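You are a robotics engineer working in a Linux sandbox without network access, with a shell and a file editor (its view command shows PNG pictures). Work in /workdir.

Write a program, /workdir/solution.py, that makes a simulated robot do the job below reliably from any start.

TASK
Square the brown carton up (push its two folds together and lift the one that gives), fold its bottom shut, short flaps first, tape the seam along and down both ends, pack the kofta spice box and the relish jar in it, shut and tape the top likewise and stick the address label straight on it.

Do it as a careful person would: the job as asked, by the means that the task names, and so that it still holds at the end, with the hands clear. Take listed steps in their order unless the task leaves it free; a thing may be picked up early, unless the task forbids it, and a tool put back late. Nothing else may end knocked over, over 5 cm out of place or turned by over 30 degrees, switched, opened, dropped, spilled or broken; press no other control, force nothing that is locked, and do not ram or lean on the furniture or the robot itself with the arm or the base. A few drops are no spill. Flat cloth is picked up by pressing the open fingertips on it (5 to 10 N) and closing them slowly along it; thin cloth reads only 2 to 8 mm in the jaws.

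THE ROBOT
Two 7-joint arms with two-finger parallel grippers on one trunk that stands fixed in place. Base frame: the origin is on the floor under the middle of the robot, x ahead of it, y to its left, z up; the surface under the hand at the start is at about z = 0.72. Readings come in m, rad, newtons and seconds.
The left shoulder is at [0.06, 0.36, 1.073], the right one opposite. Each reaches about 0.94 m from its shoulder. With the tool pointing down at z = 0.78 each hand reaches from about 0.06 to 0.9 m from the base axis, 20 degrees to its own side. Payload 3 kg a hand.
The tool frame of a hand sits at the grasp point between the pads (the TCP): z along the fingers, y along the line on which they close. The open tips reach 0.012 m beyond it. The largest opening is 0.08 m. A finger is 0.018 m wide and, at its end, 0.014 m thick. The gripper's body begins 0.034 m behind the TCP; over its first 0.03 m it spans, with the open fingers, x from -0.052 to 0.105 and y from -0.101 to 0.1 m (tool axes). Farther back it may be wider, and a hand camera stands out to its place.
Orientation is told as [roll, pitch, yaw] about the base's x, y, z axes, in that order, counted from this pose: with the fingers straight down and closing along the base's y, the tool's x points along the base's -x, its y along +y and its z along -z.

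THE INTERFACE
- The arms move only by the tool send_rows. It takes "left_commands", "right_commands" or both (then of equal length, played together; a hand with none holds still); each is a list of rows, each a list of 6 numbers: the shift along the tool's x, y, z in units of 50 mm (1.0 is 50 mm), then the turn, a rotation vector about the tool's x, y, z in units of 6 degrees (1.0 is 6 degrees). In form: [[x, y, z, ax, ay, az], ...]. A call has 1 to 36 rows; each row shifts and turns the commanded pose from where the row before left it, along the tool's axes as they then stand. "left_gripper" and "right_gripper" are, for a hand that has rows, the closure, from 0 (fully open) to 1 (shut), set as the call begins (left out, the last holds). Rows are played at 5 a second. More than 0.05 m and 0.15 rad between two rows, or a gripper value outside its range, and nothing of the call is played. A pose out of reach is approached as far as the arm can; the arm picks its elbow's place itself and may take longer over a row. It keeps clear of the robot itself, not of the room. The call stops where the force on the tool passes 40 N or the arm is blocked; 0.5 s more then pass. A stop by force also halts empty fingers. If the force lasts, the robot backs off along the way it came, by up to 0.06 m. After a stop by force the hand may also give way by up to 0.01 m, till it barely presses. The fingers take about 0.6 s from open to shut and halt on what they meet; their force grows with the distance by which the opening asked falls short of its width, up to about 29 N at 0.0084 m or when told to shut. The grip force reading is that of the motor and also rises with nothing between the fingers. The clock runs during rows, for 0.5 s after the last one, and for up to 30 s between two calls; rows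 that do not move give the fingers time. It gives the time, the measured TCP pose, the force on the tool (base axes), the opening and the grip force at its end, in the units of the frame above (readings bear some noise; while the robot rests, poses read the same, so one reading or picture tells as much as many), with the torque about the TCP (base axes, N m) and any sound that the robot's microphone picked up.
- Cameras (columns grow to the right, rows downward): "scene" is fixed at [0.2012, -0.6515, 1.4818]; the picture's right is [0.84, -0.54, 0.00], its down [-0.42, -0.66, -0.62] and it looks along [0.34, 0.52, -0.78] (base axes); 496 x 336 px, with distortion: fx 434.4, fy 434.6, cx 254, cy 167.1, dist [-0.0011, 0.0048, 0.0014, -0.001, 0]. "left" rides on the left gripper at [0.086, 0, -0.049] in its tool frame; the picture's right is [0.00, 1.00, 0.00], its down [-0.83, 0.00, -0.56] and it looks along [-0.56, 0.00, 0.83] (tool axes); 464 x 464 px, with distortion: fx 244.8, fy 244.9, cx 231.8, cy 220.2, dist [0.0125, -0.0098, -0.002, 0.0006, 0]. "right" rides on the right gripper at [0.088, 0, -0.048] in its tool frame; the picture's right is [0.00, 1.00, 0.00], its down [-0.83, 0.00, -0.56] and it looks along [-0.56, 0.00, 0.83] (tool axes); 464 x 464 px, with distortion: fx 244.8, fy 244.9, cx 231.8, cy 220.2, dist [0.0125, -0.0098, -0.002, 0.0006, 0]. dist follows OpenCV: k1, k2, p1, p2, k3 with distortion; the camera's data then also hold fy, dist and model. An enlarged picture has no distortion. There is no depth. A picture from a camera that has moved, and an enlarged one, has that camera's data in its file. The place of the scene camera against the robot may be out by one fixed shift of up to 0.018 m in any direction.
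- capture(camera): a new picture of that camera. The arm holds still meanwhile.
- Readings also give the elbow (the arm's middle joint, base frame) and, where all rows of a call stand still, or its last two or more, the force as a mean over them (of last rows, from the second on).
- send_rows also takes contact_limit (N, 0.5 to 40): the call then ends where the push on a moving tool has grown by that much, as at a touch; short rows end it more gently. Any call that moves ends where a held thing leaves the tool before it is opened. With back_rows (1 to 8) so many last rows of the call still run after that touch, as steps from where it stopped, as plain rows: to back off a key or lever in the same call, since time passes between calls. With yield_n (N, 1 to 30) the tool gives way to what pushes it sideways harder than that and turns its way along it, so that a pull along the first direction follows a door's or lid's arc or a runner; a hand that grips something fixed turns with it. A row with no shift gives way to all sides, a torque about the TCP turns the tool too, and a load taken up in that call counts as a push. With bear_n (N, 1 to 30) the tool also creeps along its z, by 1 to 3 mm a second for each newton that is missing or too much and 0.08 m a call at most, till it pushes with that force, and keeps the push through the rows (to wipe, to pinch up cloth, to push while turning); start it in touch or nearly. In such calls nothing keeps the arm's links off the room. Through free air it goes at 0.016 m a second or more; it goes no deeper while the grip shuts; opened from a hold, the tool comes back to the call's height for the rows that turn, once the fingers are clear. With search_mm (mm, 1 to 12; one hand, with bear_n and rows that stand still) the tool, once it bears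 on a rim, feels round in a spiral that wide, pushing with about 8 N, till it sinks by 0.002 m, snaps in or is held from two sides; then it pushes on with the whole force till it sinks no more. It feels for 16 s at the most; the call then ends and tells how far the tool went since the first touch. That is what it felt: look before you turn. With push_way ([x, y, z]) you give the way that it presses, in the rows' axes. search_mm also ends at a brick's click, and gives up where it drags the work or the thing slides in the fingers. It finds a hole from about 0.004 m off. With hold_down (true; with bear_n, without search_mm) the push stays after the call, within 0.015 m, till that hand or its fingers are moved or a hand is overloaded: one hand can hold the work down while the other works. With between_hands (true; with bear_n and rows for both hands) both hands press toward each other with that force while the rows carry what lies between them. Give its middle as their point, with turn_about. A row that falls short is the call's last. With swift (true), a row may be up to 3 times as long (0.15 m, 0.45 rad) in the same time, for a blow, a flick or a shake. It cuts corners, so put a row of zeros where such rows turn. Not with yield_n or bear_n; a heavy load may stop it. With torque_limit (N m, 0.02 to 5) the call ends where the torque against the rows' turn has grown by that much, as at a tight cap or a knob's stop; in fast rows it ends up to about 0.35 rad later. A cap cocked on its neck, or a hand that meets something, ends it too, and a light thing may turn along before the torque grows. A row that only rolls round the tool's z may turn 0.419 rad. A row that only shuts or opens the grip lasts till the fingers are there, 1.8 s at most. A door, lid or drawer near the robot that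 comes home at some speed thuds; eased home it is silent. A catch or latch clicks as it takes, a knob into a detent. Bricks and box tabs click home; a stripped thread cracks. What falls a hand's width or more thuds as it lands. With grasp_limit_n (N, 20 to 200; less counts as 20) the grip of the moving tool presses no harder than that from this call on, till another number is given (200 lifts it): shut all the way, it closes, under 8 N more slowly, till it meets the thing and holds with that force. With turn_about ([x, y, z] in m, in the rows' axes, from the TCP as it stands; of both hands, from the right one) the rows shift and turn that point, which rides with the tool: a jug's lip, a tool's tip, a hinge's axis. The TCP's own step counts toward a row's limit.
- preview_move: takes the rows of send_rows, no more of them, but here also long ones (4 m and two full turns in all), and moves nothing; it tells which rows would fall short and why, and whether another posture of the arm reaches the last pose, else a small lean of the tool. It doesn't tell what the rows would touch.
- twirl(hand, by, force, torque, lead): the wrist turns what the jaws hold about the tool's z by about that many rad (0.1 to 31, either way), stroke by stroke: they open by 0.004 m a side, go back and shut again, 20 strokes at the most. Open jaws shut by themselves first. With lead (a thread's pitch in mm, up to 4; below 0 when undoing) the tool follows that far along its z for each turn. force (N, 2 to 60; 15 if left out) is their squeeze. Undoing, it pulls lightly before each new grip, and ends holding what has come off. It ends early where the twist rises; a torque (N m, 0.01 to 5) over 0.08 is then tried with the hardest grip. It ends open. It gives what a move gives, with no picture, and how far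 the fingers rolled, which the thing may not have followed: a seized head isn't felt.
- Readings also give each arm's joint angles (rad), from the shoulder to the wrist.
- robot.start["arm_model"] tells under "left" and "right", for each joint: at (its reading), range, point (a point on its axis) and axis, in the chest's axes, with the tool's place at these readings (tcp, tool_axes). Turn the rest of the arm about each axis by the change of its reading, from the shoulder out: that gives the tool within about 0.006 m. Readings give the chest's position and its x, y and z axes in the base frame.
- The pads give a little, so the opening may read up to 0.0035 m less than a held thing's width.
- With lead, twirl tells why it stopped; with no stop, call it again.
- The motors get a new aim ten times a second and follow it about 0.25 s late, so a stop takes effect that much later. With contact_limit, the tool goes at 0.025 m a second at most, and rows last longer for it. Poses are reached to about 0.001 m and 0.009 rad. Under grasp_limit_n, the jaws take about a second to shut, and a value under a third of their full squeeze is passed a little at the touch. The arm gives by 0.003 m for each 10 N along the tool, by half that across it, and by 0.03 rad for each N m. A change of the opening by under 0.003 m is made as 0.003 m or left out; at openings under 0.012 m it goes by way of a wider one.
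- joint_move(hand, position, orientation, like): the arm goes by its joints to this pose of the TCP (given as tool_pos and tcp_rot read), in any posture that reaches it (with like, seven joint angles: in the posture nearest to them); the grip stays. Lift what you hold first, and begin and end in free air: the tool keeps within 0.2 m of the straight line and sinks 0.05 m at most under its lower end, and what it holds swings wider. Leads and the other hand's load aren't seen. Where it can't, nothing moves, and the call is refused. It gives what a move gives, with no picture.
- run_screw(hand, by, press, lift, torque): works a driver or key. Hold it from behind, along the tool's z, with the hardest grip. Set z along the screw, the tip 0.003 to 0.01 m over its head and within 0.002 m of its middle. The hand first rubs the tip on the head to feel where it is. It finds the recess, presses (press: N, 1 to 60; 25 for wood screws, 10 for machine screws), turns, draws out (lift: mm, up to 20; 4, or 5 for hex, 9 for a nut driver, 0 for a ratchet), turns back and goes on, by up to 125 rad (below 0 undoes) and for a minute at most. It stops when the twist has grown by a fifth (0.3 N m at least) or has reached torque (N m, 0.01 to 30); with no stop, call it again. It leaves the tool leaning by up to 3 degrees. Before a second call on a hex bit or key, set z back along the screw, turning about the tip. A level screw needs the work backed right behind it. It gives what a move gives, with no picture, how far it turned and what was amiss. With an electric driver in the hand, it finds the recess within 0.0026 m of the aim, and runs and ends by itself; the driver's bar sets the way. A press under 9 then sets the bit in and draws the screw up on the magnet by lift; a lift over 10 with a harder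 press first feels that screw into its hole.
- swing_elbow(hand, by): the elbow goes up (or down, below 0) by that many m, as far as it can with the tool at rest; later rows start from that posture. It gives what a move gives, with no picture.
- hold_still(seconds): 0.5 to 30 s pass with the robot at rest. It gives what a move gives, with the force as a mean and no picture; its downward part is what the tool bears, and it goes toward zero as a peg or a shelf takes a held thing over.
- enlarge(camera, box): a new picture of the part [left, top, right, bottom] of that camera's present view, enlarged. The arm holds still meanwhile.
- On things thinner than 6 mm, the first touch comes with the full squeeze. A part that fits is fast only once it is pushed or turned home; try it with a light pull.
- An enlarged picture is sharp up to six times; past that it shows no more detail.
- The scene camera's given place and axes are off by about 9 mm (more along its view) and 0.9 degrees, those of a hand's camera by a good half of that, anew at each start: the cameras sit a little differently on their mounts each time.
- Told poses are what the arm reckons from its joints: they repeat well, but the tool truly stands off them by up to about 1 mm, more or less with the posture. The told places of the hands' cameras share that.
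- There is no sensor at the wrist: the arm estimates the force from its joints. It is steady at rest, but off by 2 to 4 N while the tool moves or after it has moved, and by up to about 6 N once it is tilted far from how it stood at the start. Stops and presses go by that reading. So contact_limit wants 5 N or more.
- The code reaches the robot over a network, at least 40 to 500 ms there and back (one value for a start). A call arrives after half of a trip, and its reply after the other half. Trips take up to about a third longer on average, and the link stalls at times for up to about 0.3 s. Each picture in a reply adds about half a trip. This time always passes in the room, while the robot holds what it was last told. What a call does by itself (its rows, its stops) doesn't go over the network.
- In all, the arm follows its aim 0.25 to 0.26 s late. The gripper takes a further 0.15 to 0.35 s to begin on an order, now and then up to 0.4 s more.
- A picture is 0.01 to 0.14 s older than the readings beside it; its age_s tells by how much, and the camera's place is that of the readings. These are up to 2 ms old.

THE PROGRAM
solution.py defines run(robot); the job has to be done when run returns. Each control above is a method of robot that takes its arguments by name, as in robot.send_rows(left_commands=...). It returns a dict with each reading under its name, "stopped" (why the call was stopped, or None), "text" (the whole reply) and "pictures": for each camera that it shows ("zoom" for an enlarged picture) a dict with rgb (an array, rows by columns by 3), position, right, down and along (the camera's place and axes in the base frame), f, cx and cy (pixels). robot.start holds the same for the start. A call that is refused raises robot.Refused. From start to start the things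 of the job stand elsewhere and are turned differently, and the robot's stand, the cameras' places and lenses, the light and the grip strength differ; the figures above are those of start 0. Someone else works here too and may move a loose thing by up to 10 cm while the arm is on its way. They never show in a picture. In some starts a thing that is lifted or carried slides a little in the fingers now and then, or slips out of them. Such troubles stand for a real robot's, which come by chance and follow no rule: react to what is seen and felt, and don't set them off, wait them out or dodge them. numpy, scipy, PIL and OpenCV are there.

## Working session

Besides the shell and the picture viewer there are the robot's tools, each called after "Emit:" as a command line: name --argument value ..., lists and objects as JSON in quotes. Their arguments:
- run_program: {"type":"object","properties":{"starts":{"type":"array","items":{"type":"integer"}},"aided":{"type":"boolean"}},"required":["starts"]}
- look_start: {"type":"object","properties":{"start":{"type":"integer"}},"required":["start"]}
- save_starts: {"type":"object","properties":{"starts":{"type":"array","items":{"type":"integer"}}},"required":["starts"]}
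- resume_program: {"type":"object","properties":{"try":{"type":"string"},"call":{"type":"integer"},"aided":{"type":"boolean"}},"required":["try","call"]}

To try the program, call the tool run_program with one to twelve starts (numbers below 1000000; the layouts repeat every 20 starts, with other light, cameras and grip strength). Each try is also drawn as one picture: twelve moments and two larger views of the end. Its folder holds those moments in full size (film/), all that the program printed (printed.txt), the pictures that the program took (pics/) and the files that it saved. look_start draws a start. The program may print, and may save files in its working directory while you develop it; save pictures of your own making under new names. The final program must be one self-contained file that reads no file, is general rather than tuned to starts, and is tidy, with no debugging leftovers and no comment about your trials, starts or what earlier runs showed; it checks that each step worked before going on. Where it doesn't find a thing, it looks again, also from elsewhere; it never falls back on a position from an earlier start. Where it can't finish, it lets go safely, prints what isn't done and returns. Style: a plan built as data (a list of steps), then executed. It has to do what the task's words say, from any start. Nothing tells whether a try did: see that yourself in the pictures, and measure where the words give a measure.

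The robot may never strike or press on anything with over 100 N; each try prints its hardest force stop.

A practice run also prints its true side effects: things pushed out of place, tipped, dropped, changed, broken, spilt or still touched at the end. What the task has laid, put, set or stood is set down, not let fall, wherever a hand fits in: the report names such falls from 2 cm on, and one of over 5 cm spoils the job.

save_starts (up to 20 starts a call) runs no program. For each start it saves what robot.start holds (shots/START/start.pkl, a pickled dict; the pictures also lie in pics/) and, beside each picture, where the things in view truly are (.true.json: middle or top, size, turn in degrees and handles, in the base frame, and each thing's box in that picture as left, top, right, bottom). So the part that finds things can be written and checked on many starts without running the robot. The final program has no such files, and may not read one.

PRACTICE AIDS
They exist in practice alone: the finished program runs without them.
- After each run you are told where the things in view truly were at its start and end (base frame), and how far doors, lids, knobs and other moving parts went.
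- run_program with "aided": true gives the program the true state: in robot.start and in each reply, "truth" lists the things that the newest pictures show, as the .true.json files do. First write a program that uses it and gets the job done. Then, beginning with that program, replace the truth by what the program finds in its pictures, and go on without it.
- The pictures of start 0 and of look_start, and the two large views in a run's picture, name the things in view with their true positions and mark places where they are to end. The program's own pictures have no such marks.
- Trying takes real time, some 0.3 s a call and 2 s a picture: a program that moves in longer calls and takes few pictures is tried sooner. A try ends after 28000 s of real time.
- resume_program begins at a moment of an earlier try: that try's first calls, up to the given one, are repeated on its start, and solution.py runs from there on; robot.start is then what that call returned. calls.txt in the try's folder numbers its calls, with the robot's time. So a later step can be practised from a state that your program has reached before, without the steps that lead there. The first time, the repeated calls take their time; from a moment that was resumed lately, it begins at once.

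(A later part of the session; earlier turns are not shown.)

```bash
cd /workdir/dev; cat src/a_geom.py src/e_arms.py
```

```text
"""Erect a flat carton, tape its bottom, pack it, tape its top and label it, with two arms.

The hand cameras find everything; the job is the list PLAN at the end of this file.
Lengths are in metres, angles in degrees, all in the base frame.
"""
from collections import Counter
from contextlib import suppress
from functools import lru_cache, partial
from itertools import product
from typing import Callable, NamedTuple

import cv2
import numpy as np
from scipy.ndimage import gaussian_filter1d, map_coordinates
from scipy.optimize import least_squares
from scipy.spatial.transform import Rotation

# ---------------------------------------------------------------- dimensions

TABLE = 0.72
LENGTH, WIDTH, HEIGHT, FLAP, CARD = 0.22, 0.15, 0.101, 0.076, 0.0035   # carton, inside
SIDE, END = WIDTH / 2 + CARD, LENGTH / 2 + CARD          # outer faces, from the middle
SIDE_HINGE, END_HINGE = SIDE - CARD / 2, END - CARD / 2
FLUTE_PITCH = 0.017
SHORT_DROP = 0.004                                       # short flaps hinge lower than long ones
RIM_INVERTED = TABLE + FLAP + HEIGHT                     # upper hinges when it stands on its flaps
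RIM_UPRIGHT = TABLE + HEIGHT + 0.0015
LID = RIM_UPRIGHT + CARD / 2
FLOOR = 0.0045                                           # the long flaps, between the short ones
JAR_RADIUS, JAR_HEIGHT = 0.026, 0.064
BOX_SIZE = np.array([0.085, 0.045, 0.040])
THICKNESS = {"jar": 2 * JAR_RADIUS, "box": BOX_SIZE[1], "gun": 0.0225}     # between the jaws
OPENING = {"jar": 0.072, "box": 0.063, "gun": 0.056, "carton": 0.032}
LABEL_LENGTH, LABEL_WIDTH, LABEL_Z = 0.114, 0.076, TABLE + 0.075
LABEL_ACROSS = 0.034                                     # its place on the lid, as on the leaflet
TIP = 0.012                                              # fingertips beyond the TCP
SHOULDER = {"left": np.array([0.06, 0.36, 1.073]), "right": np.array([0.06, -0.36, 1.073])}
HANDS = ("left", "right")


class Trouble(Exception):
    """Something did not go as planned."""


def require(condition, complaint):
    if not condition:
        raise Trouble(complaint)


# ---------------------------------------------------------------- geometry

X, Y, Z = np.eye(3)
FINGERS_DOWN = np.diag([-1.0, 1.0, -1.0])


def vec(*values):
    return np.array(values, float)


def unit(v):
    return v / np.linalg.norm(v)


def sin(angle):
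    return np.sin(np.radians(angle))


def cos(angle):
    return np.cos(np.radians(angle))


def turn(axis, angle):
    return Rotation.from_rotvec(unit(axis) * np.radians(angle)).as_matrix()


def heading(yaw):
    return vec(cos(yaw), sin(yaw), 0)


def yaw_of(way):
    return np.degrees(np.arctan2(way[1], way[0]))


def wrap(angle, period=360):
    return (angle + period / 2) % period - period / 2


class Pose(NamedTuple):
    """Place and axes of a tool."""
    p: np.ndarray
    R: np.ndarray

    @property
    def wrist(self):
        return self.p - self.R[:, 2] * 0.21

    def moved(self, shift):
        return Pose(self.p + shift, self.R)

    def raised(self, rise):
        return self.moved(Z * rise)

    def unlikeness(self, other):
        return np.abs(other.R - self.R).sum() + 10 * np.linalg.norm(other.p - self.p)

    def at_height(self, z):
        return self.raised(z - self.p[2])


class Place(NamedTuple):
    """Where a thing stands on the table; `along` is its long axis."""
    x: float
    y: float
    yaw: float = 0.0

    @property
    def along(self):
        return heading(self.yaw)

    @property
    def across(self):
        return heading(self.yaw + 90)

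    @property
    def axes(self):
        return np.column_stack([self.along, self.across, Z])

    def at(self, along=0.0, across=0.0, z=TABLE):
        return vec(self.x, self.y, z) + self.along * along + self.across * across

    def shifted(self, along, across=0.0, yaw=0.0):
        return Place(*self.at(along, across)[:2], self.yaw + yaw)

    def distance(self, other):
        return np.hypot(self.x - other.x, self.y - other.y)


def hand_axes(camera_way, lean_way=None, lean=0.0):
    """Tool axes: fingers down and the camera towards camera_way, then leaned towards lean_way."""
    upright = np.column_stack([camera_way, np.cross(-Z, camera_way), -Z])
    return turn(np.cross(Z, camera_way if lean_way is None else lean_way), lean) @ upright


def tip_at(point, R):
    """The pose that has the middle of the fingertips' end face at the point."""
    return Pose(point - R[:, 2] * TIP, R)


def touching(point, normal, R):
    """The pose in which the leading edge of the shut fingertips touches a surface at the point."""
    lead = np.clip(8 * (R.T @ -normal)[:2], -1, 1) * (0.009, 0.014)
    return Pose(point - R @ vec(*lead, TIP), R)


def flap_ways(out, angle):
    """Direction from the hinge to the edge, and the outer normal, of a flap folded in by the angle."""
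    return Z * cos(angle) - out * sin(angle), out * cos(angle) + Z * sin(angle)


class Block(NamedTuple):
    """A box in space."""
    centre: np.ndarray
    axes: np.ndarray
    half: np.ndarray

    @classmethod
    def spanning(cls, origin, axes, *ranges):
        low, high = np.array(ranges, float).T
        return cls(origin + axes @ (low + high) / 2, axes, (high - low) / 2)

    @classmethod
    def standing(cls, place, *ranges):
        return cls.spanning(place.at(), place.axes, *ranges)

    def distance(self, points):
        beyond = np.abs((points - self.centre) @ self.axes) - self.half
        return np.linalg.norm(np.maximum(beyond, 0), axis=-1) + np.minimum(beyond.max(-1), 0)

    def points(self, spacing=0.016):
        lines = [np.linspace(-h, h, int(np.ceil(2 * h / spacing)) + 1) for h in self.half]
        grid = np.stack(np.meshgrid(*lines), -1).reshape(-1, 3)
        return self.centre + grid[np.isclose(np.abs(grid), self.half).any(1)] @ self.axes.T

    def faces(self):
        u, v, w = (self.axes * self.half).T
        return [quad(self.centre + s * c - a - b, 2 * a, 2 * b)
                for a, b, c in ((u, v, w), (v, w, u), (w, u, v)) for s in (-1, 1)]


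def quad(corner, one, other):
    return np.array([corner, corner + one, corner + one + other, corner + other])


def disc(centre, radius, corners=20):
    angles = np.arange(corners) * 360 / corners
    return centre + radius * np.column_stack([cos(angles), sin(angles), 0 * angles])


# ---------------------------------------------------------------- the arms

CAMERA = Pose(vec(0.087, 0, -0.0485), turn(Y, -34.26) @ turn(Z, 90))      # in tool axes


def viewpoint(eye, target, yaw):
    """The hand pose that puts its camera at the eye, looking at the target."""
    along = unit(target - eye)
    right = unit(heading(yaw + 90) - along * (heading(yaw + 90) @ along))
    R = np.column_stack([right, np.cross(along, right), along]) @ CAMERA.R.T
    return Pose(eye - R @ CAMERA.p, R)


def twist_and_lean(hand, pose):
    """A pose's yaw, counted within the wrist's range, and the lean that comes on top of it."""
    axis = np.cross(-Z, pose.R[:, 2])
    lean = axis * np.arctan2(np.linalg.norm(axis), -pose.R[2, 2]) / max(np.linalg.norm(axis), 1e-9)
    middle = yaw_of(pose.p - SHOULDER[hand]) + (45 if hand == "right" else -45)
    yaw = middle + wrap(yaw_of(-Rotation.from_rotvec(-lean).apply(pose.R[:, 0])) - middle)
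    return yaw, turn(Z, -yaw) @ lean


def glide(hand, start, end, count=8):
    """Poses from start to end that turn the wrist the way round that it can go."""
    (yaw0, lean0), (yaw1, lean1) = twist_and_lean(hand, start), twist_and_lean(hand, end)
    return [Pose(start.p + (end.p - start.p) * t, turn(Z, yaw0 + (yaw1 - yaw0) * t)
                 @ Rotation.from_rotvec(lean0 + (lean1 - lean0) * t).as_matrix() @ FINGERS_DOWN)
            for t in np.arange(1, count + 1) / count]


class Arms:
    """Sends the hands along poses and keeps their latest readings."""

    def __init__(self, robot):
        self.robot, self.reply, self.heard = robot, robot.start, ""
        self.aim = {hand: self.pose(hand) for hand in HANDS}

    def pose(self, hand):
        R = Rotation.from_euler("xyz", self.reply[hand + "_tcp_rot"]).as_matrix() @ FINGERS_DOWN
        return Pose(vec(*self.reply[hand + "_tool_pos"]), R)

    def force(self, hand):
        return vec(*self.reply[hand + "_wrist_force"])

    def width(self, hand):
        return self.reply[hand + "_width"]

    def order(self, control, **arguments):
        try:
            self.reply = getattr(self.robot, control)(**arguments)
        except self.robot.Refused as refusal:
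            self.aim = {hand: self.pose(hand) for hand in HANDS}
            raise Trouble(str(refusal)) from None

    def rows_for(self, paths, step, spin):
        rows = {hand: [] for hand in paths}
        for ends in zip(*paths.values()):
            legs = [(end.p - self.aim[hand].p, Rotation.from_matrix(self.aim[hand].R.T @ end.R).as_rotvec(degrees=True))
                    for hand, end in zip(paths, ends)]
            count = int(max(max(np.linalg.norm(shift) / step, np.linalg.norm(twist) / spin) for shift, twist in legs)) + 1
            for hand, end, (shift, twist) in zip(paths, ends, legs):
                for k in range(count):
                    R = self.aim[hand].R @ Rotation.from_rotvec(twist * k / count, degrees=True).as_matrix()
                    rows[hand].append(np.concatenate([R.T @ shift / 0.05, twist / 6]) / count)
                self.aim[hand] = end
        return rows

    def follow(self, paths, grips, step=0.048, spin=8.4, rest=0, **options):
        """Plays the hands' paths together. True if a touch that was asked for ended them."""
        rows = {hand: np.array(own + [np.zeros(6)] * rest) for hand, own in self.rows_for(paths, step, spin).items()}
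        options.update({hand + "_gripper": grip for hand, grip in zip(paths, grips) if grip is not None})
        for first in range(0, max(map(len, rows.values())), 36):
            self.order("send_rows", **{hand + "_commands": own[first:first + 36].tolist() for hand, own in rows.items()}, **options)
            lines = self.reply["text"].splitlines()
            self.heard += " ".join(line for line in lines if line.startswith("heard"))
            fault = self.reply["stopped"] or next((line for line in lines if "out of reach" in line), None)
            if fault:
                self.aim.update({hand: self.pose(hand) for hand in paths})
                if "as much as was asked" in fault:
                    return True
                raise Trouble(fault)
        return False

    def go(self, hand, *poses, grip=None, **options):
        return self.follow({hand: poses or [self.aim[hand]]}, [grip], **options)

    def go_both(self, *pairs, grips=(None, None), **options):
        """Each pair is a pose for the left hand and one for the right; None keeps a hand where it is."""
        paths = {hand: [self.aim[hand]] for hand in HANDS}
        for pair in pairs:
            for hand, pose in zip(HANDS, pair):
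                paths[hand].append(paths[hand][-1] if pose is None else pose)
        return self.follow({hand: path[1:] for hand, path in paths.items()}, grips, **options)

    def fly(self, hand, pose, *then, **options):
        return self.go(hand, *glide(hand, self.aim[hand], pose), *then, **options)

    def fly_both(self, pair, *then, **options):
        glides = [glide(hand, self.aim[hand], pose) for hand, pose in zip(HANDS, pair)]
        return self.go_both(*zip(*glides), *then, **options)

    def rise(self, *hands, height=1.03, **options):
        """Takes the hands (or both) straight up to the height, if they are under it."""
        low = [hand for hand in hands or HANDS if self.aim[hand].p[2] < height - 0.001]
        if low:
            self.follow({hand: [self.aim[hand].at_height(height)] for hand in low}, (), **options)

    def settle(self, hand):
        """Rows are steps from the robot's own aim; with the hand at rest in free air, this one is brought in line with it."""
        if np.linalg.norm(self.pose(hand).p - self.aim[hand].p) > 0.0018:
            self.aim[hand] = Pose(self.pose(hand).p, self.aim[hand].R)

    def twist(self, hand):
        """How far the upper arm is twisted, which happens bit by bit as the hand travels."""
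        return abs(np.degrees(self.reply[hand + "_joint angles"][2]))

    def lift_elbow(self, hand, height):
        with suppress(Trouble):
            self.order("swing_elbow", hand=hand, by=height)

    def take_posture(self, hand, pose, joints):
        angles = Rotation.from_matrix(pose.R @ FINGERS_DOWN).as_euler("xyz")
        self.order("joint_move", hand=hand, position=pose.p.tolist(), orientation=angles.tolist(), like=joints)
        self.aim[hand] = self.pose(hand)

    def picture(self, hand):
        return self.robot.capture(camera=hand)["pictures"][hand]
```

```bash
cd /workdir/dev; cat src/f_poses.py src/h_scene.py
```

```text
# ---------------------------------------------------------------- where the hands go

DRIFT = 0.068                                                    # how far the carton slides while it is squared
GUN_GRIP = Pose(vec(-0.032, -0.0172, -0.003), FINGERS_DOWN)      # the hand, in the gun's axes


def pitched(way, pitch):
    """Tool axes with the fingers pointing that way and down by the pitch, one above the other."""
    return hand_axes(np.cross(Z, way), -way, 90 - pitch)


def squaring(base, angle, push, lift=0.0):
    """The fingertips at the two folds of the carton, which lies on a wall at `base` and is opened by the angle."""
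    behind = CARD * sin(angle)
    if angle > 45:                                               # the rising wall must miss the left gripper
        behind = max(behind, 0.038 + CARD * sin(angle) - (0.059 - CARD * cos(angle)) * cos(angle) / sin(angle))
    low = np.interp(angle, (15, 30, 50), (0.003, 0.0045, 0.006))
    left = base.at(push - LENGTH / 2 - behind, 0, TABLE + low)
    right = base.at(LENGTH / 2 + WIDTH * cos(angle) - push, 0, TABLE + CARD + WIDTH * sin(angle) + lift)
    return [Pose(point - R @ vec(-0.009, 0, TIP), R)
            for point, R in ((left, hand_axes(-base.along, lean=5)), (right, hand_axes(base.along, lean=4)))]


def drifted(flat, angle):
    """The carton is slid to the right as it opens, so that it has room to lean over to the left."""
    return flat.shifted(np.interp(angle, (30, 50, 90), (0, 0.04, 0.085)))


def roof_pinch(lying, shear, pitch=48):
    """The left hand round the edge of the lying carton's uppermost bottom flap."""
    edge = lying.at(WIDTH * cos(shear), -HEIGHT / 2 - FLAP, TABLE + 1.5 * CARD + WIDTH * sin(shear))
    R = pitched(lying.across, pitch)
    return Pose(edge + R @ vec(0, 0.011, 0.010), R)


def down_to_roof(lying, shear):
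    """The way there, steep at first to keep the wrist off the right shoulder."""
    return [roof_pinch(lying, shear, pitch).moved(Z * up - lying.across * back)
            for pitch, up, back in ((72, 0.13, 0.02), (64, 0.03, 0.016), (54, 0.006, 0.012), (48, 0, 0))]


def lifted_by_roof(pinch, lying):
    """The way up from there, on which the carton swings round to hang."""
    return [Pose(pinch.p + (Z + lying.across * 0.6) * rise, pitched(lying.across, pitch))
            for rise, pitch in ((0.08, 48), (0.12, 55), (0.15, 75), (0.15, 90))]


class Flap(NamedTuple):
    """An upper flap: the middle of its hinge, the way out of the carton and how far it is folded in."""
    hinge: np.ndarray
    out: np.ndarray
    angle: float

    @classmethod
    def of(cls, carton, rim, which, angle=0.0):
        out, short = heading(carton.yaw + 90 * (which - 1)), which in (FAR_END, NEAR_END)
        return cls(carton.at(z=rim - SHORT_DROP * short) + out * (END_HINGE if short else SIDE_HINGE), out, angle)

    def pinch(self, camera_side):
        """The fingers round the middle of the flap's edge."""
        way, _ = flap_ways(self.out, self.angle)
        return Pose(self.hinge + way * (FLAP - 0.011), hand_axes(np.cross(self.out, Z) * camera_side, -self.out, self.angle))

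    def on_edge(self, angle, R, push=0.0015):
        """The fingertips' end face on the flap's edge."""
        way, _ = flap_ways(self.out, angle)
        return tip_at(self.hinge + way * FLAP + self.out * CARD / 2 + R[:, 2] * push, R)

    def on_face(self, angle, radius, R, face=1, gap=0.0):
        """A fingertip on the flap's outer (1) or inner (-1) face."""
        way, normal = flap_ways(self.out, angle)
        return touching(self.hinge + way * radius + face * normal * (CARD / 2 + gap), face * normal, R)

    def beside_edge(self, angle, gap=0.0):
        """The side of the nearly upright fingers against the flap's edge."""
        way, _ = flap_ways(self.out, angle)
        return Pose(self.hinge + way * FLAP + self.out * (0.011 + gap), hand_axes(self.out, lean=8))


def gun_on(carton, rim, along, up, pitch):
    """The right hand when the gun's roller is at that place over the seam, its handle raised by the pitch."""
    nose = carton.along * cos(pitch) - Z * sin(pitch)
    axes = np.column_stack([nose, np.cross(-carton.across, nose), -carton.across])
    return Pose(carton.at(along, 0, rim + up) + axes @ (GUN_GRIP.p - GUN_ROLLER), axes @ GUN_GRIP.R)


def astride_seam(carton, rim, along):
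    """The left hand with one open finger on each long flap."""
    return Pose(carton.at(along, 0, rim + 0.006), hand_axes(carton.along * np.sign(along)))


def label_held(carton, along, up, pitch):
    """The left hand with the label's near end at that place over the lid."""
    return tip_at(carton.at(along, LABEL_ACROSS, LID + up), pitched(carton.along, pitch))


def gun_blocks(hand):
    """The gun in the hand, as boxes."""
    axes = hand.R @ GUN_GRIP.R.T
    origin = hand.p - axes @ GUN_GRIP.p - axes @ (Z * GUN_Z)
    return [Block(origin + axes @ b.centre, axes @ b.axes, b.half) for b in blocks_of("gun", Place(0, 0))]


def skimming(start, end):
    """The way from one pose of the hand to another on which the gun stays low; until it hangs, too low for its nose to droop."""
    poses = glide("right", start, end, 12)
    gaps = [np.interp(-pose.R[2, 2], (cos(70), cos(40)), (0.04, 0.003)) for pose in poses]
    return [pose.raised(TABLE + gap - min(block.points(1)[:, 2].min() for block in gun_blocks(pose))) for pose, gap in zip(poses, gaps)]


def squeezing(pivot, roll, push):
    """Both hands, nearly level, pressing on the long walls at the pivot (a place and its height)."""
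    place, z = pivot
    up = turn(place.across, roll) @ Z
    poses = []
    for out, slant in ((place.across, 8 + roll / 6), (-place.across, 8)):
        fingers = -out * cos(slant) - up * sin(slant)
        camera = up * cos(slant) - out * sin(slant)
        R = np.column_stack([camera, np.cross(fingers, camera), fingers])
        poses.append(tip_at(place.at(z=z) + out * (SIDE - push + 0.009 * abs(sin(slant))), R))
    return poses


def quarter_turn(start, end, corner, push=0.006):
    """The squeezed carton turned by 90 degrees, its lowest edge (along, below the pivot) just over the table."""
    pairs = [squeezing(start, -90, push)]
    for angle in np.linspace(0, 90, 16):
        place = Place(*(vec(*start[0]) + (vec(*end[0]) - start[0]) * angle / 90))
        pairs.append(squeezing((place, TABLE + 0.013 + corner[0] * sin(angle) + corner[1] * cos(angle)), angle - 90, push))
    return pairs + [squeezing(end, 0, push)]


def flip_turns(carton, goal):
    """Start, end and lowest edge of the two quarter turns that bring the inverted carton upright at the goal."""
    midway = goal._replace(yaw=min(goal.yaw, 12))
    return [((carton.shifted(-0.035), TABLE + 0.13), (midway.shifted(0.04), TABLE + END + 0.035), (END + 0.035, 0.13)),
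            ((midway.shifted(0.002), TABLE + END + 0.02), (goal.shifted(0.02), TABLE + 0.087), (0.087, END + 0.02))]


def moving_grasps(name, place):
    """Ways to take a thing off the table, the plainest first."""
    if name == "gun":
        return [Pose(place.at(z=GUN_Z) + place.axes @ GUN_GRIP.p, place.axes @ GUN_GRIP.R)]
    if name == "jar":
        return [Pose(place.at(z=TABLE + 0.055), hand_axes(heading(yaw))) for yaw in range(0, 360, 20)]
    return [Pose(place.at(along * end, 0, TABLE + 0.037), hand_axes(place.along * end, lean=lean))
            for along, lean in ((0, 0), (-0.015, 0), (0.015, 0), (-0.02, -25), (0.02, 15)) for end in (1, -1)]


def packing_grasp(name, place, camera_way, floor=0.0):
    """The hand on the jar or the box, leaning so that it can reach the carton's floor."""
    ahead, z, lean = (0.0, 0.052, 34) if name == "jar" else (0.005, 0.033, 34)
    return Pose(place.at(z=TABLE + floor + z) + camera_way * ahead, hand_axes(camera_way, lean=-lean))


def packing_grasps(name, place):
    ways = [heading(yaw) for yaw in range(0, 360, 20)] if name == "jar" else [place.along, -place.along]
    return [packing_grasp(name, place, way) for way in ways]


# ---------------------------------------------------------------- room to work in

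@lru_cache
def hand_shape(opening):
    return np.concatenate([block.points() for block in hand_blocks(Pose(np.zeros(3), np.eye(3)), opening)])


def hand_points(poses, opening=0.0):
    return np.concatenate([pose.p + hand_shape(opening) @ pose.R.T for pose in poses])


def face_points(faces):
    u, v = np.reshape(np.meshgrid(*[np.linspace(0, 1, 14)] * 2), (2, -1, 1))
    return np.concatenate([face[0] + u * (face[1] - face[0]) + v * (face[3] - face[0]) for face in faces])


def underside(*clouds):
    """The lowest of the points over each bit of the table."""
    points = np.concatenate(clouds)
    points = points[np.argsort(points[:, 2])]
    _, first = np.unique(np.floor(points[:, :2] / 0.012) @ (1, 1000), return_index=True)
    return points[first]


def placed(points, place):
    return place.at(z=0) + points @ place.axes.T


def clearance(points, blocks):
    """The least gap between the points and the blocks, up to 0.05."""
    low, high = points.min(0), points.max(0)
    near = [b for b in blocks if np.linalg.norm(b.centre - np.clip(b.centre, low, high)) < np.linalg.norm(b.half) + 0.05]
    return min([0.05] + [block.distance(points).min() for block in near])


def reach_margin(hand, poses):
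    """How far the poses stay within the arm's reach, the wrist's turn and clear of the other arm's shoulder."""
    margins = []
    for pose in poses:
        stretch = np.linalg.norm(pose.wrist - SHOULDER[hand])
        twist = twist_and_lean(hand, pose)[0] - yaw_of(pose.p - SHOULDER[hand]) - (45 if hand == "right" else -45)
        margins += [stretch - 0.3, 0.775 - stretch, (155 - abs(twist)) / 1000,
                    np.linalg.norm(pose.wrist - SHOULDER[hand] * (1, -1, 1)) - 0.2]
    return min(margins)


def sheet_room(*places):
    """The flat carton at those places, counted as thick so that an overlap with anything shows in full."""
    points = underside(*[face_points(lying_faces(place)) for place in places])
    return np.concatenate([points, points + Z * 0.022])


def corners_between(start, goal):
    """Where the flat carton turns the corner if it is slid first lengthwise, or first crosswise."""
    along, across, _ = (goal.at() - start.at()) @ start.axes
    return start.shifted(along), start.shifted(0, across)


def squaring_room():
    """What the hands and the carton sweep through while it is squared and stood up, in the flat carton's axes."""
    flat = Place(0, 0)
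    lying = flat.shifted(DRIFT)
    hands = [pose for angle in (2, 15, 30, 50, 90) for pose in squaring(drifted(flat, angle), angle, -0.01)]
    return np.concatenate([sheet_room(flat), underside(hand_points(hands + down_to_roof(lying, 88), 0.056),
                                                       face_points(lying_faces((*lying, 110)) + lying_faces((*lying, 137))))])


def standing_room():
    """The same while it is stood down, hanging askew, and turned."""
    return underside(*[face_points(standing_faces((*place, *OPEN), RIM_INVERTED))
                       for place in ((0, 0, 0, 75), (0, 0.04, 0, 75), (0, 0, -35, 90))])


def taping_extremes(carton, rim):
    return [gun_on(carton, rim, *way) for way in ((0.14, -0.06, 84), (-0.133, 0, 40), (-0.133, -0.06, 58))]


def working_room(yaw):
    """The same for all that is done to the carton at its working place, which has that yaw."""
    carton = Place(0, 0, yaw)
    hands = [pose for turning in flip_turns(carton, carton) for pair in quarter_turn(*turning, -0.015)[1::4] for pose in pair]
    guns = taping_extremes(carton, RIM_UPRIGHT)
    return underside(hand_points(hands, 0.048), hand_points(guns, 0.022),
                     face_points(standing_faces((*carton, 90, *OPEN), RIM_INVERTED)),
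                     *[block.points() for pose in guns for block in gun_blocks(pose)])

# ---------------------------------------------------------------- what is where

KEEPER = {"carton": "right", "gun": "right", "leaflet": "right", "label": "left", "jar": "left", "box": "left"}
PARK = {"left": Pose(vec(0.40, 0.25, 1.08), hand_axes(heading(135))),
        "right": Pose(vec(0.45, -0.52, 1.08), hand_axes(heading(-135)))}
PARK_JOINTS = {"left": [0.31, -0.61, 0.0, 2.63, 0.0, 1.12, -0.47], "right": [-0.39, -0.39, 0.0, 2.45, 0.0, 1.08, -1.18]}
ASIDE = {"left": Pose(vec(0.3, 0.68, 1.1), hand_axes(-X)),                   # while the other hand works on its side
         "right": Pose(vec(0.16, -0.76, 1.08), hand_axes(heading(-170)))}


class Job:
    """The arms, and what their cameras have shown so far."""

    def __init__(self, robot):
        self.arms = Arms(robot)
        self.mounts = {hand: np.zeros(6) for hand in HANDS}
        self.greys = dict.fromkeys(HANDS)
        self.table = None
        self.places, self.shapes = {}, {}          # of the things on the table
        self.spots = {}                            # where the carton is to be squared, stood up and worked on
        self.needed = None                         # points of the room that this takes
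        self.rim = None                            # height of the carton's upper hinges, once it stands
        self.shear, self.flaps = 2.0, OPEN         # the angle between its walls, and those of its upper flaps
        self.inside = None                         # how it looked inside when the last thing had been packed
        self.seen_done = set()                     # the things found, the seams taped, the things packed, the label stuck
        self.gun_home = None                       # where the gun belongs, until it has been laid back there
        self.barred = []                           # grasps on the way to which the hand has met something
        self.label_in_hand = False
        self.held = None                           # what is held, by which hand, and a pose to set it down in

    @property
    def carton(self):
        return self.places["carton"]

    def flap(self, which):
        return Flap.of(self.carton, self.rim, which, self.flaps[which])

    def note(self, name, place, shape=None):
        self.places[name], self.shapes[name] = place, shape or blocks_of(name, place)

    def blocks_besides(self, *names):
        return [block for name, shape in self.shapes.items() if name not in names for block in shape]

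    def table_margin(self, points):
        """How far the points lie inside the table's front and left edges."""
        return (((points - self.table.at()) @ self.table.axes)[..., :2] * (1, -1)).min()

    def park(self):
        """Takes the hands out of the way, true to their aim and with the elbows on top, where they keep clear of each other."""
        with suppress(Trouble):
            self.arms.rise()
            self.arms.fly_both([PARK[hand] for hand in HANDS])
        for hand in HANDS:
            with suppress(Trouble):
                self.untwist(hand)

    def untwist(self, hand):
        try:
            self.arms.take_posture(hand, PARK[hand], PARK_JOINTS[hand])
        except Trouble:                            # it is easier from where the upper arm stands upright
            upright = SHOULDER[hand] + heading(yaw_of(PARK[hand].p - SHOULDER[hand])) * 0.47
            self.arms.fly(hand, Pose(upright, PARK[hand].R))
            self.arms.lift_elbow(hand, 0.2)
            self.arms.take_posture(hand, PARK[hand], PARK_JOINTS[hand])

    def look(self, hand):
        view = View(self.arms.picture(hand), self.mounts[hand], self.greys[hand])
        self.greys[hand] = view.grey
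        self.arms.settle(hand)
        for each in HANDS:
            view.hide(hand_blocks(self.arms.pose(each), self.arms.width(each), whole=each != hand))
        return view

    def look_from(self, hand, pose):
        self.arms.fly(hand, pose, rest=1)
        return self.look(hand)

    def seek(self, name, views=(), near=None, roughly=False):
        """Finds a thing in the views; failing that, from one lookout after another."""
        hand = KEEPER[name]
        side = 1 if hand == "left" else -1
        lookouts = [viewpoint(vec(x, y * side - 0.1, 1.17), vec(x + 0.12, y * side - 0.1, TABLE), 0)
                    for x, y in ((0.36, 0.2), (0.58, 0.2), (0.55, 0.42), (0.36, 0.42))]
        others = [face for block in self.blocks_besides(name) for face in block.faces()]
        place = find(name, views, near, others, roughly) if views else None
        for lookout in lookouts:
            if place is None:
                self.arms.rise()
                self.arms.fly_both([lookout if each == hand else PARK[each] for each in HANDS], rest=1)
                place = find(name, [self.look(hand)], None, others, roughly)
        require(place, f"the {name} is nowhere to be seen")
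        self.note(name, place)
        return place

    def confirm(self, name, hand):
        """Places the thing more exactly from close by. If it has been moved, looks for it and gives up the move."""
        before = self.places[name]
        values, found = fit_outline([self.look(hand)], LOOKS[name].outline, before, (0.01, 0.01, 5), (20, 12, 7, 4, 2.5))
        if found < 0.25 or before.distance(Place(*values)) > 0.012:
            self.arms.rise(hand, rest=1)
            self.seek(name, [self.look(hand)], near=before)
            raise Trouble(f"the {name} is not where it was")
        self.note(name, Place(*values))

    def watch(self, target, yaws=(135, -105)):
        """A view of the target from either side."""
        self.arms.rise(height=target[2] + 0.12)
        self.arms.fly_both([Pose(target + heading(yaw) * 0.17 + Z * 0.23, hand_axes(heading(yaw))) for yaw in yaws],
                           grips=(int(self.label_in_hand), 0), rest=1)
        return [self.look(hand) for hand in HANDS]

    def measure_lying(self, guess, shear):
        """Places the carton that lies on its side, and finds how far it is opened."""
        views = self.watch(guess.at(z=TABLE + 0.17))
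        values, found = max((fit_outline(views, LYING, (*guess, start), (0.03, 0.03, 10, 15), (20, 12, 7, 4, 2.5))
                             for start in (shear, 55, 20)), key=lambda fit: fit[1])
        require(found > 0.3, "the carton doesn't lie as expected")
        place, self.shear = Place(*values[:3]), values[3]
        self.note("carton", place, [Block.standing(place, (-0.115, 0.15), (-0.127, 0.127), (0, 0.16))])

    def measure_standing(self, flaps=None, guess=None, views=None):
        """Places the standing carton, and finds the angles of its walls and upper flaps. Returns the views."""
        guess, flaps = guess or self.carton, self.flaps if flaps is None else flaps
        views = views or self.watch(guess.at(z=self.rim))
        values, found = fit_standing(views, self.rim, guess, self.shear, flaps)
        if found < 0.5:
            chart = Chart(guess.x + vec(-0.3, 0.3), guess.y + vec(-0.3, 0.3), 0.005)
            rough, _ = chart.best_place(chart.mean(views, lambda v: v.card, self.rim - 0.02) ** 2,
                                        lambda p: [quad(p.at(-END, -SIDE), p.along * 2 * END, p.across * 2 * SIDE)],
                                        guess.yaw + np.arange(-40, 41, 8))
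            values, found = max((values, found), fit_standing(views, self.rim, rough, self.shear, flaps), key=lambda fit: fit[1])
        require(found > 0.3, "the carton doesn't stand as expected")
        place, self.shear, self.flaps = Place(*values[:3]), values[3], values[4:]
        self.note("carton", place, [standing_block(place, self.rim, -min(self.flaps))])
        return views

    def find_carton(self):
        if self.rim:
            self.measure_standing(SHUT if self.rim in self.seen_done else None)
        elif self.shear > 6:
            self.measure_lying(self.carton, self.shear)
        else:
            middle = self.carton.at(0.075)
            middle[0] = min(middle[0], 0.68)
            self.arms.rise()
            self.seek("carton", [self.look_from("right", viewpoint(middle + vec(-0.11, 0, 0.36), middle, 0))], near=self.carton)


def survey(job):
    """Finds all things, and from several views of two of them, how the cameras sit on their mounts."""
    arms = job.arms
    job.shapes.clear()
    arms.fly_both([viewpoint(vec(0.42, y, 1.2), vec(0.56, y, TABLE), 0) for y in (0.12, -0.4)], grips=(0, 0), rest=1)
    views = {hand: [job.look(hand)] for hand in HANDS}
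    carton = job.seek("carton", views["left"] + views["right"], roughly=True)
    label = job.seek("label", views["left"], roughly=True)
    for hand, side, target in (("right", 1, carton.at(0.075)), ("left", -1, (carton.at(-0.1) + label.at()) / 2)):
        target[0] = min(target[0], 0.66)
        for yaw, offset in ((0, vec(-0.12, 0.02, 0.33)), (90, vec(-0.03, -0.11, 0.36)), (160, vec(0.06, -0.05, 0.36))):
            views[hand].append(job.look_from(hand, viewpoint(target + offset * (1, side, 1), target, yaw * side)))
        arms.fly(hand, PARK[hand])
        job.mounts[hand] = fit_mount(views[hand], [(LYING, carton), (LABEL, label)])
    job.table = find_table(views["left"] + views["right"])
    for name in ("carton", "label", "gun", "leaflet", "jar", "box"):
        job.seek(name, views["left"] + views["right"] if name == "leaflet" else views[KEEPER[name]])
    job.seen_done.add("survey")
```

```bash
cd /workdir/dev; cat src/j_room.py src/k_erect.py
```

```text
# ---------------------------------------------------------------- steps: making room

def choose_spots(job):
    """Picks the places where the carton is squared, stood up and worked on: in reach and clear of what must stay."""
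    fixed = job.blocks_besides("carton", "jar", "box")
    flat, sweep, sheet = job.carton, squaring_room(), sheet_room(Place(0, 0))

    def way_room(place):
        return clearance(placed(sheet, place), fixed)

    def for_squaring(place):
        left, right = zip(*[squaring(drifted(place, angle), angle, 0) for angle in (2, 90, 137)])
        pinches = down_to_roof(place.shifted(DRIFT), 88)
        pinches += lifted_by_roof(pinches[-1], place)
        reach = min(reach_margin("left", [*left[:2], *pinches]), reach_margin("right", right))
        support = job.table_margin(np.array([place.at(along, -HEIGHT / 2) for along in (-0.12, 0.27)])) - 0.02
        way = max(map(way_room, corners_between(flat, place))) + 0.008
        return min(clearance(placed(sweep, place), fixed), reach, support, way, 0.015) - 0.03 * place.distance(flat)

    def for_standing(place):
        reach = reach_margin("left", [Flap.of(place, RIM_INVERTED, LEFT_SIDE).pinch(-1).raised(0.05)])
        support = job.table_margin(place.at()) - 0.14
        return min(clearance(placed(stand, place), fixed), reach, support, 0.025) - 0.02 * place.distance(work)

    def for_working(place):
        reach = min(reach_margin("right", taping_extremes(place, RIM_INVERTED) + taping_extremes(place, RIM_UPRIGHT)),
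                    reach_margin("left", [astride_seam(place, RIM_INVERTED, 0.05).raised(0.13)]))
        support = job.table_margin(place.at()) - 0.12
        room = clearance(place.at(z=0) + rooms[place.yaw], fixed)
        handle = np.linalg.norm((place.at(-0.332) - SHOULDER["right"])[:2]) - 0.11
        packing = 0.57 - np.linalg.norm((place.at() - SHOULDER["right"])[:2])
        return min(room, reach, support, handle, packing, 0.02) - 0.0004 * place.yaw - 0.02 * abs(place.y + 0.16)

    rooms, stand = {yaw: working_room(yaw) for yaw in (15, 20, 25, 30)}, standing_room()
    work = max((Place(*p) for p in product(np.arange(0.45, 0.6, 0.01), np.arange(-0.25, -0.07, 0.015), rooms)), key=for_working)
    upend = max((Place(x, y, -90) for x, y in product(np.arange(0.44, 0.62, 0.02), np.arange(-0.24, 0, 0.02))), key=for_standing)
    square = max((flat.shifted(*shift) for shift in product(np.arange(-8, 9) * 0.015, np.arange(-12, 4) * 0.015)), key=for_squaring)
    corner = max(corners_between(flat, square), key=way_room)
    job.spots = {"flat": flat, "corner": corner, "square": square, "stand": upend, "work": work}
    job.needed = underside(sheet_room(flat, corner), placed(sweep, square), placed(stand, upend), work.at(z=0) + rooms[work.yaw])


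def grasp_margin(job, name, hand, pose, blocks):
    """The room and reach that a hand has to spare when it takes the thing in that pose."""
    reach = reach_margin(hand, [pose, pose.raised(0.2)])
    margin = reach if reach < -0.01 else min(reach, 0.025, clearance(hand_points([pose], OPENING[name]), blocks))
    return margin - 0.015 * sum(pose.unlikeness(other) < 0.2 for other in job.barred)


def best_grasp(job, name, hand, poses):
    """The easiest of the poses, and its margin."""
    margins = [grasp_margin(job, name, hand, pose, job.blocks_besides(name)) for pose in poses]
    efforts = [0.00004 * abs(twist_and_lean(hand, pose)[0] - (60 if hand == "right" else -70))
               + 0.1 * np.linalg.norm(pose.p - job.places[name].at()) for pose in poses]
    best = np.argmax(np.subtract(margins, efforts))
    return poses[best], margins[best]


def open_carton(job):
    return standing_block(job.carton if job.rim == RIM_UPRIGHT else job.spots["work"], RIM_UPRIGHT, 50)


def handy(job, name, place):
    """The margin with which the right hand can take the thing from that place when the carton stands open."""
    blocks = job.blocks_besides(name, "box", "carton") + [open_carton(job)]
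    return max(grasp_margin(job, name, "right", pose, blocks) for pose in packing_grasps(name, place)[::2 if name == "jar" else 1])


def take(job, name, hand, grasps):
    """Looks at the thing from just above and shuts the fingers on it. Returns the grasp."""
    arms = job.arms
    pose, margin = best_grasp(job, name, hand, grasps(name, job.places[name]))
    require(margin > -0.008, f"the {hand} hand can't get at the {name}")
    arms.rise(hand)
    arms.fly(hand, pose.at_height(1.03), pose.raised(0.14), grip=1 - OPENING[name] / 0.08, rest=1)
    for height in (0.06, 0.0):
        job.confirm(name, hand)
        pose = min(grasps(name, job.places[name]), key=pose.unlikeness)
        if arms.go(hand, pose.raised(height), rest=1, **({} if height else {"contact_limit": 12})):
            job.barred.append(pose)
            raise Trouble(f"the hand met something on its way down to the {name}")
    job.held = (name, hand, pose)
    arms.go(hand, grip=1, rest=4)
    del job.shapes[name]
    require(abs(arms.width(hand) - THICKNESS[name]) < 0.007, f"the {name} is not properly between the fingers")
    return pose


def release(job):
    (name, hand, _), job.held = job.held, None
    job.arms.go(hand, grip=1 - OPENING[name] / 0.08, rest=4)


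def set_down(job, pose):
    """Lowers what is held until it stands, and lets go."""
    arms, (name, hand, _) = job.arms, job.held
    job.held = (name, hand, pose)
    if arms.aim[hand].p[2] > pose.p[2] + 0.04:
        arms.go(hand, pose.raised(0.035), step=0.03)
    with suppress(Trouble):
        arms.go(hand, pose.raised(-0.002), contact_limit=8)
    release(job)


def leeway(job, blocks):
    """How far the blocks keep from the room that the carton takes until it stands."""
    return 0.05 if job.rim else clearance(job.needed, blocks)


def relocate(job, name):
    """Moves the jar or the box out of the way, if possible to where the right hand gets at it."""
    arms, others = job.arms, job.blocks_besides(name)
    fellow = job.places["box" if name == "jar" else "jar"]

    def freedom(place):
        points = np.concatenate([block.points(0.03) for block in blocks_of(name, place)])
        return min(leeway(job, blocks_of(name, place)), clearance(points, others), job.table_margin(points) - 0.005,
                   place.distance(fellow) - 0.09, 0.025)

    def releases(spot):
        turns = [turn(Z, spot.yaw - start.yaw + yaw) for yaw in range(0, 360, 60 if name == "jar" else 180)]
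        return [Pose(spot.at() + T @ (grasp.p - start.at()), T @ grasp.R) for T in turns]

    def worth(spot):
        room = max(grasp_margin(job, name, hand, pose, others + [open_carton(job)]) for pose in releases(spot))
        apart = min(spot.distance(fellow), 0.16)
        return 3 * min(room, 0.012) + np.clip(handy(job, name, spot), 0, 0.02) + 0.1 * apart - 0.02 * spot.distance(start)

    spots = [Place(*p) for p in product(np.arange(0.34, 0.72, 0.03), np.arange(0.0, 0.46, 0.03), (0,) if name == "jar" else (0, 45, 90, 135))]
    spots = [spot for spot in spots if freedom(spot) > 0.02] or [max(spots, key=freedom)]
    hand = max(HANDS, key=lambda hand: min(best_grasp(job, name, hand, moving_grasps(name, job.places[name]))[1], 0.006))
    arms.rise()
    arms.fly_both([PARK["left"] if hand == "left" else ASIDE["left"], PARK["right"]])
    grasp = take(job, name, hand, moving_grasps)
    start = job.places[name]
    spot = max(spots, key=worth)
    pose, _ = best_grasp(job, name, hand, releases(spot))
    lift = 0.095 if clearance(hand_points(glide(hand, grasp, pose), 0.08) + Z * 0.04, job.shapes["carton"]) > 0.01 else 0.21
    arms.go(hand, grasp.raised(0.008), grasp.raised(0.024), grasp.raised(lift), step=0.03)
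    arms.fly(hand, pose.raised(lift), step=0.035)
    job.places[name] = spot
    set_down(job, pose)
    arms.go(hand, pose.raised(0.14), rest=1)
    job.seek(name, [job.look(hand)], near=spot)
    arms.rise(hand)


def misplaced(job, name):
    """Whether the thing stands in the way, or where it can't be taken for packing."""
    return leeway(job, job.shapes[name]) < 0.012 or handy(job, name, job.places[name]) < 0.006


def arrange(job, name):
    """Moves the thing if it is misplaced; before the box, the jar if that stands close to it."""
    if name == "box" and misplaced(job, "box") and job.places["jar"].distance(job.places["box"]) < 0.125:
        relocate(job, "jar")
    if misplaced(job, name):
        relocate(job, name)


def room_is_clear(job):
    planned = job.spots and min(job.carton.distance(job.spots[spot]) for spot in ("flat", "square")) < 0.03
    return job.shear > 6 or planned and min(leeway(job, job.shapes[name]) for name in ("jar", "box")) > 0.006


def clear_room(job):
    """Decides where the work is to be done, and puts the jar and the box aside where needed."""
    choose_spots(job)
    arrange(job, "jar")
    arrange(job, "box")
    job.arms.fly_both([PARK[hand] for hand in HANDS])

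# ---------------------------------------------------------------- steps: erecting the carton

def slide_flat(job):
    """Drags the flat carton, under the right fingertips, to where there is room to square it."""
    arms, flat, goal = job.arms, job.carton, job.spots["square"]
    way = [job.spots["corner"], goal] if flat.distance(goal) > 0.03 else [goal]

    def on_top(place, up=-0.005):
        return tip_at(place.at(0.075, 0, TABLE + 0.013 + up), hand_axes(-place.across))

    arms.rise()
    arms.fly("right", on_top(flat, 0.2), grip=0, rest=1)
    job.confirm("carton", "right")
    arms.go("right", on_top(flat, 0.012))
    arms.go("right", on_top(flat), step=0.004, rest=1)
    arms.go("right", *map(on_top, way), step=0.01, spin=2, rest=1)
    job.note("carton", goal)
    job.find_carton()


def square_up(job):
    """Pushes the two folds together, lifts the one that gives and bends it past square, so that it stays."""
    arms, flat, start = job.arms, job.carton, job.shear
    lying = flat.shifted(DRIFT)

    def opening(angle):
        push = np.interp(angle, (4, 12, 20, 30, 45), (0.013, 0.009, 0.006, 0.004, 0.003))
        return squaring(drifted(flat, angle), angle, push, np.interp(angle, (20, 60, 85), (0, -0.001, -0.003)))

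    def bearing_down(angle):
        return squaring(lying, angle, 0.003, np.interp(angle, (95, 120, 137), (-0.006, -0.003, -0.001)))[1]

    beside = squaring(flat, start, -0.008)
    arms.rise()
    arms.fly_both([pose.at_height(0.98) for pose in beside], [pose.raised(0.04) for pose in beside], grips=(0.3, 0.3), rest=1)
    values, found = fit_outline([job.look(hand) for hand in HANDS], LYING, (*flat, start), (0.01, 0.01, 5, 1), (20, 12, 7, 4))
    require(found > 0.25 and flat.distance(Place(*values[:3])) < 0.01, "the carton is not where it was")
    require(not arms.go_both(beside, contact_limit=10), "a finger came down on the flat carton")
    job.shear = 20
    arms.go_both(opening(start), step=0.003, rest=2)
    arms.go_both(*[opening(angle) for angle in (*np.arange(3, 20, 1.5), *np.arange(21, 91, 3)) if angle > start], step=0.01)
    arms.go("right", bearing_down(84), step=0.002, rest=1)
    left = arms.aim["left"].moved(-flat.along * 0.025)
    arms.go("left", left, step=0.005)
    arms.go("left", left.moved(Z * 0.3 - flat.along * 0.05))
    arms.go("right", *map(bearing_down, np.linspace(87, 136, 17)), step=0.01, rest=2)
    arms.go("right", *[squaring(lying, angle, 0.002, 0.001)[1] for angle in np.linspace(133, 88, 12)], step=0.012)
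    arms.go("right", arms.aim["right"].moved(flat.along * 0.02 + Z * 0.08))
    job.measure_lying(lying, 88)


def stand_up(job):
    """Lifts the lying carton by a flap, so that it swings bottom up, and stands it on its top flaps."""
    arms, lying = job.arms, job.carton
    above, *approach, pinch = down_to_roof(lying, job.shear)
    idle = ASIDE if yaw_of(pinch.wrist - SHOULDER["right"]) > 40 else PARK       # turns the shoulder's flat side to the left wrist
    arms.fly_both([above, idle["right"]], grips=(0.5, 0))
    arms.go("left", *approach, pinch, step=0.02, spin=4, rest=1)
    arms.go("left", pinch.raised(0.015), grip=1, step=0.003, rest=1)
    require(arms.width("left") > 0.0012, "the fingers missed the flap")
    rest = Flap.of(job.spots["stand"], RIM_INVERTED, LEFT_SIDE).pinch(-1)
    job.held = ("carton", "left", rest)
    arms.go("left", *lifted_by_roof(pinch, lying), step=0.015, spin=5)
    arms.fly("left", rest.raised(0.04), step=0.02, spin=6)
    set_down(job, rest)
    job.rim, job.shear = RIM_INVERTED, 77
    job.measure_standing(guess=job.spots["stand"])


def fold_short_flaps_together(job):
    """Both hands fold the bottom's short flaps in at once, which also trues the carton."""
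    arms = job.arms
    flaps = job.flap(NEAR_END), job.flap(FAR_END)
    aside = min(0.08 * cos(job.shear), 0.04)                     # towards the blunt corners, lest the fingers slip on the skew

    def pushing(angle, gap=0.0):
        radius = np.interp(angle, (20, 45, 90, 120), (0.06, 0.04, 0.029, 0.031))
        return [flap.on_face(angle, radius, hand_axes(flap.out, lean=55), gap=gap).moved(np.cross(flap.out, Z) * aside) for flap in flaps]

    ready = pushing(0, 0.03)
    arms.fly_both([Pose(pose.p + Z * 0.1 + flap.out * 0.03, hand_axes(flap.out, lean=30)) for pose, flap in zip(ready, flaps)],
                  ready, grips=(1, 1))
    arms.go_both(*map(pushing, np.arange(0, 121, 5)), step=0.01, rest=3)
    arms.go_both(*map(pushing, (95, 70, 40)), step=0.015)
    arms.go_both([arms.aim[hand].moved(Z * 0.05 + flap.out * 0.05) for hand, flap in zip(HANDS, flaps)])
    job.shear = 88
    job.measure_standing((0, 60, 0, 60))


def turn_to_work(job):
    """Lifts the carton by a long flap and sets it down where the tape gun can run along it."""
    arms, goal = job.arms, job.spots["work"]
    flap = max(job.flap(RIGHT_SIDE), job.flap(LEFT_SIDE), key=lambda flap: flap.out @ (Y - X))
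    pinch, rest = flap.pinch(1), Flap.of(goal, RIM_INVERTED, LEFT_SIDE, flap.angle).pinch(1)
    arms.fly_both([pinch.raised(0.07), PARK["right"]], grips=(0.6, 0))
    arms.go("left", pinch, step=0.02)
    arms.go("left", grip=1, rest=4)
    require(arms.width("left") > 0.0012, "the fingers missed the flap")
    job.held = ("carton", "left", rest)
    arms.go("left", pinch.raised(0.03), step=0.012)
    arms.fly("left", rest.raised(0.03), step=0.015, spin=5)
    set_down(job, rest)
    job.measure_standing(guess=goal)


def turn_over(job):
    """Both hands squeeze the carton and turn it upright, in two quarter turns."""
    arms, goal = job.arms, job.spots["work"]
    turns = flip_turns(job.carton, goal)
    ready = squeezing(turns[0][0], -90, -0.015)
    arms.fly_both([pose.raised(0.2) for pose in ready], ready, grips=(0.4, 0.4))
    for start, end, corner in turns:
        first, *turning, last = quarter_turn(start, end, corner)
        arms.go_both(squeezing(start, -90, -0.015))
        arms.go_both(first, step=0.006, rest=1)
        arms.go_both(*turning, step=0.018, spin=7)
        arms.go_both([pose.raised(-0.005) for pose in last], step=0.002, contact_limit=7)
        arms.go_both(squeezing(end, 0, -0.015), step=0.01)
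    job.rim = RIM_UPRIGHT
    arms.go_both(*[squeezing((goal, TABLE + up), roll, -0.025) for up, roll in ((0.09, 0), (0.12, -30), (0.15, -60), (0.18, -90), (0.32, -90))])
    job.measure_standing(OPEN, goal)
```

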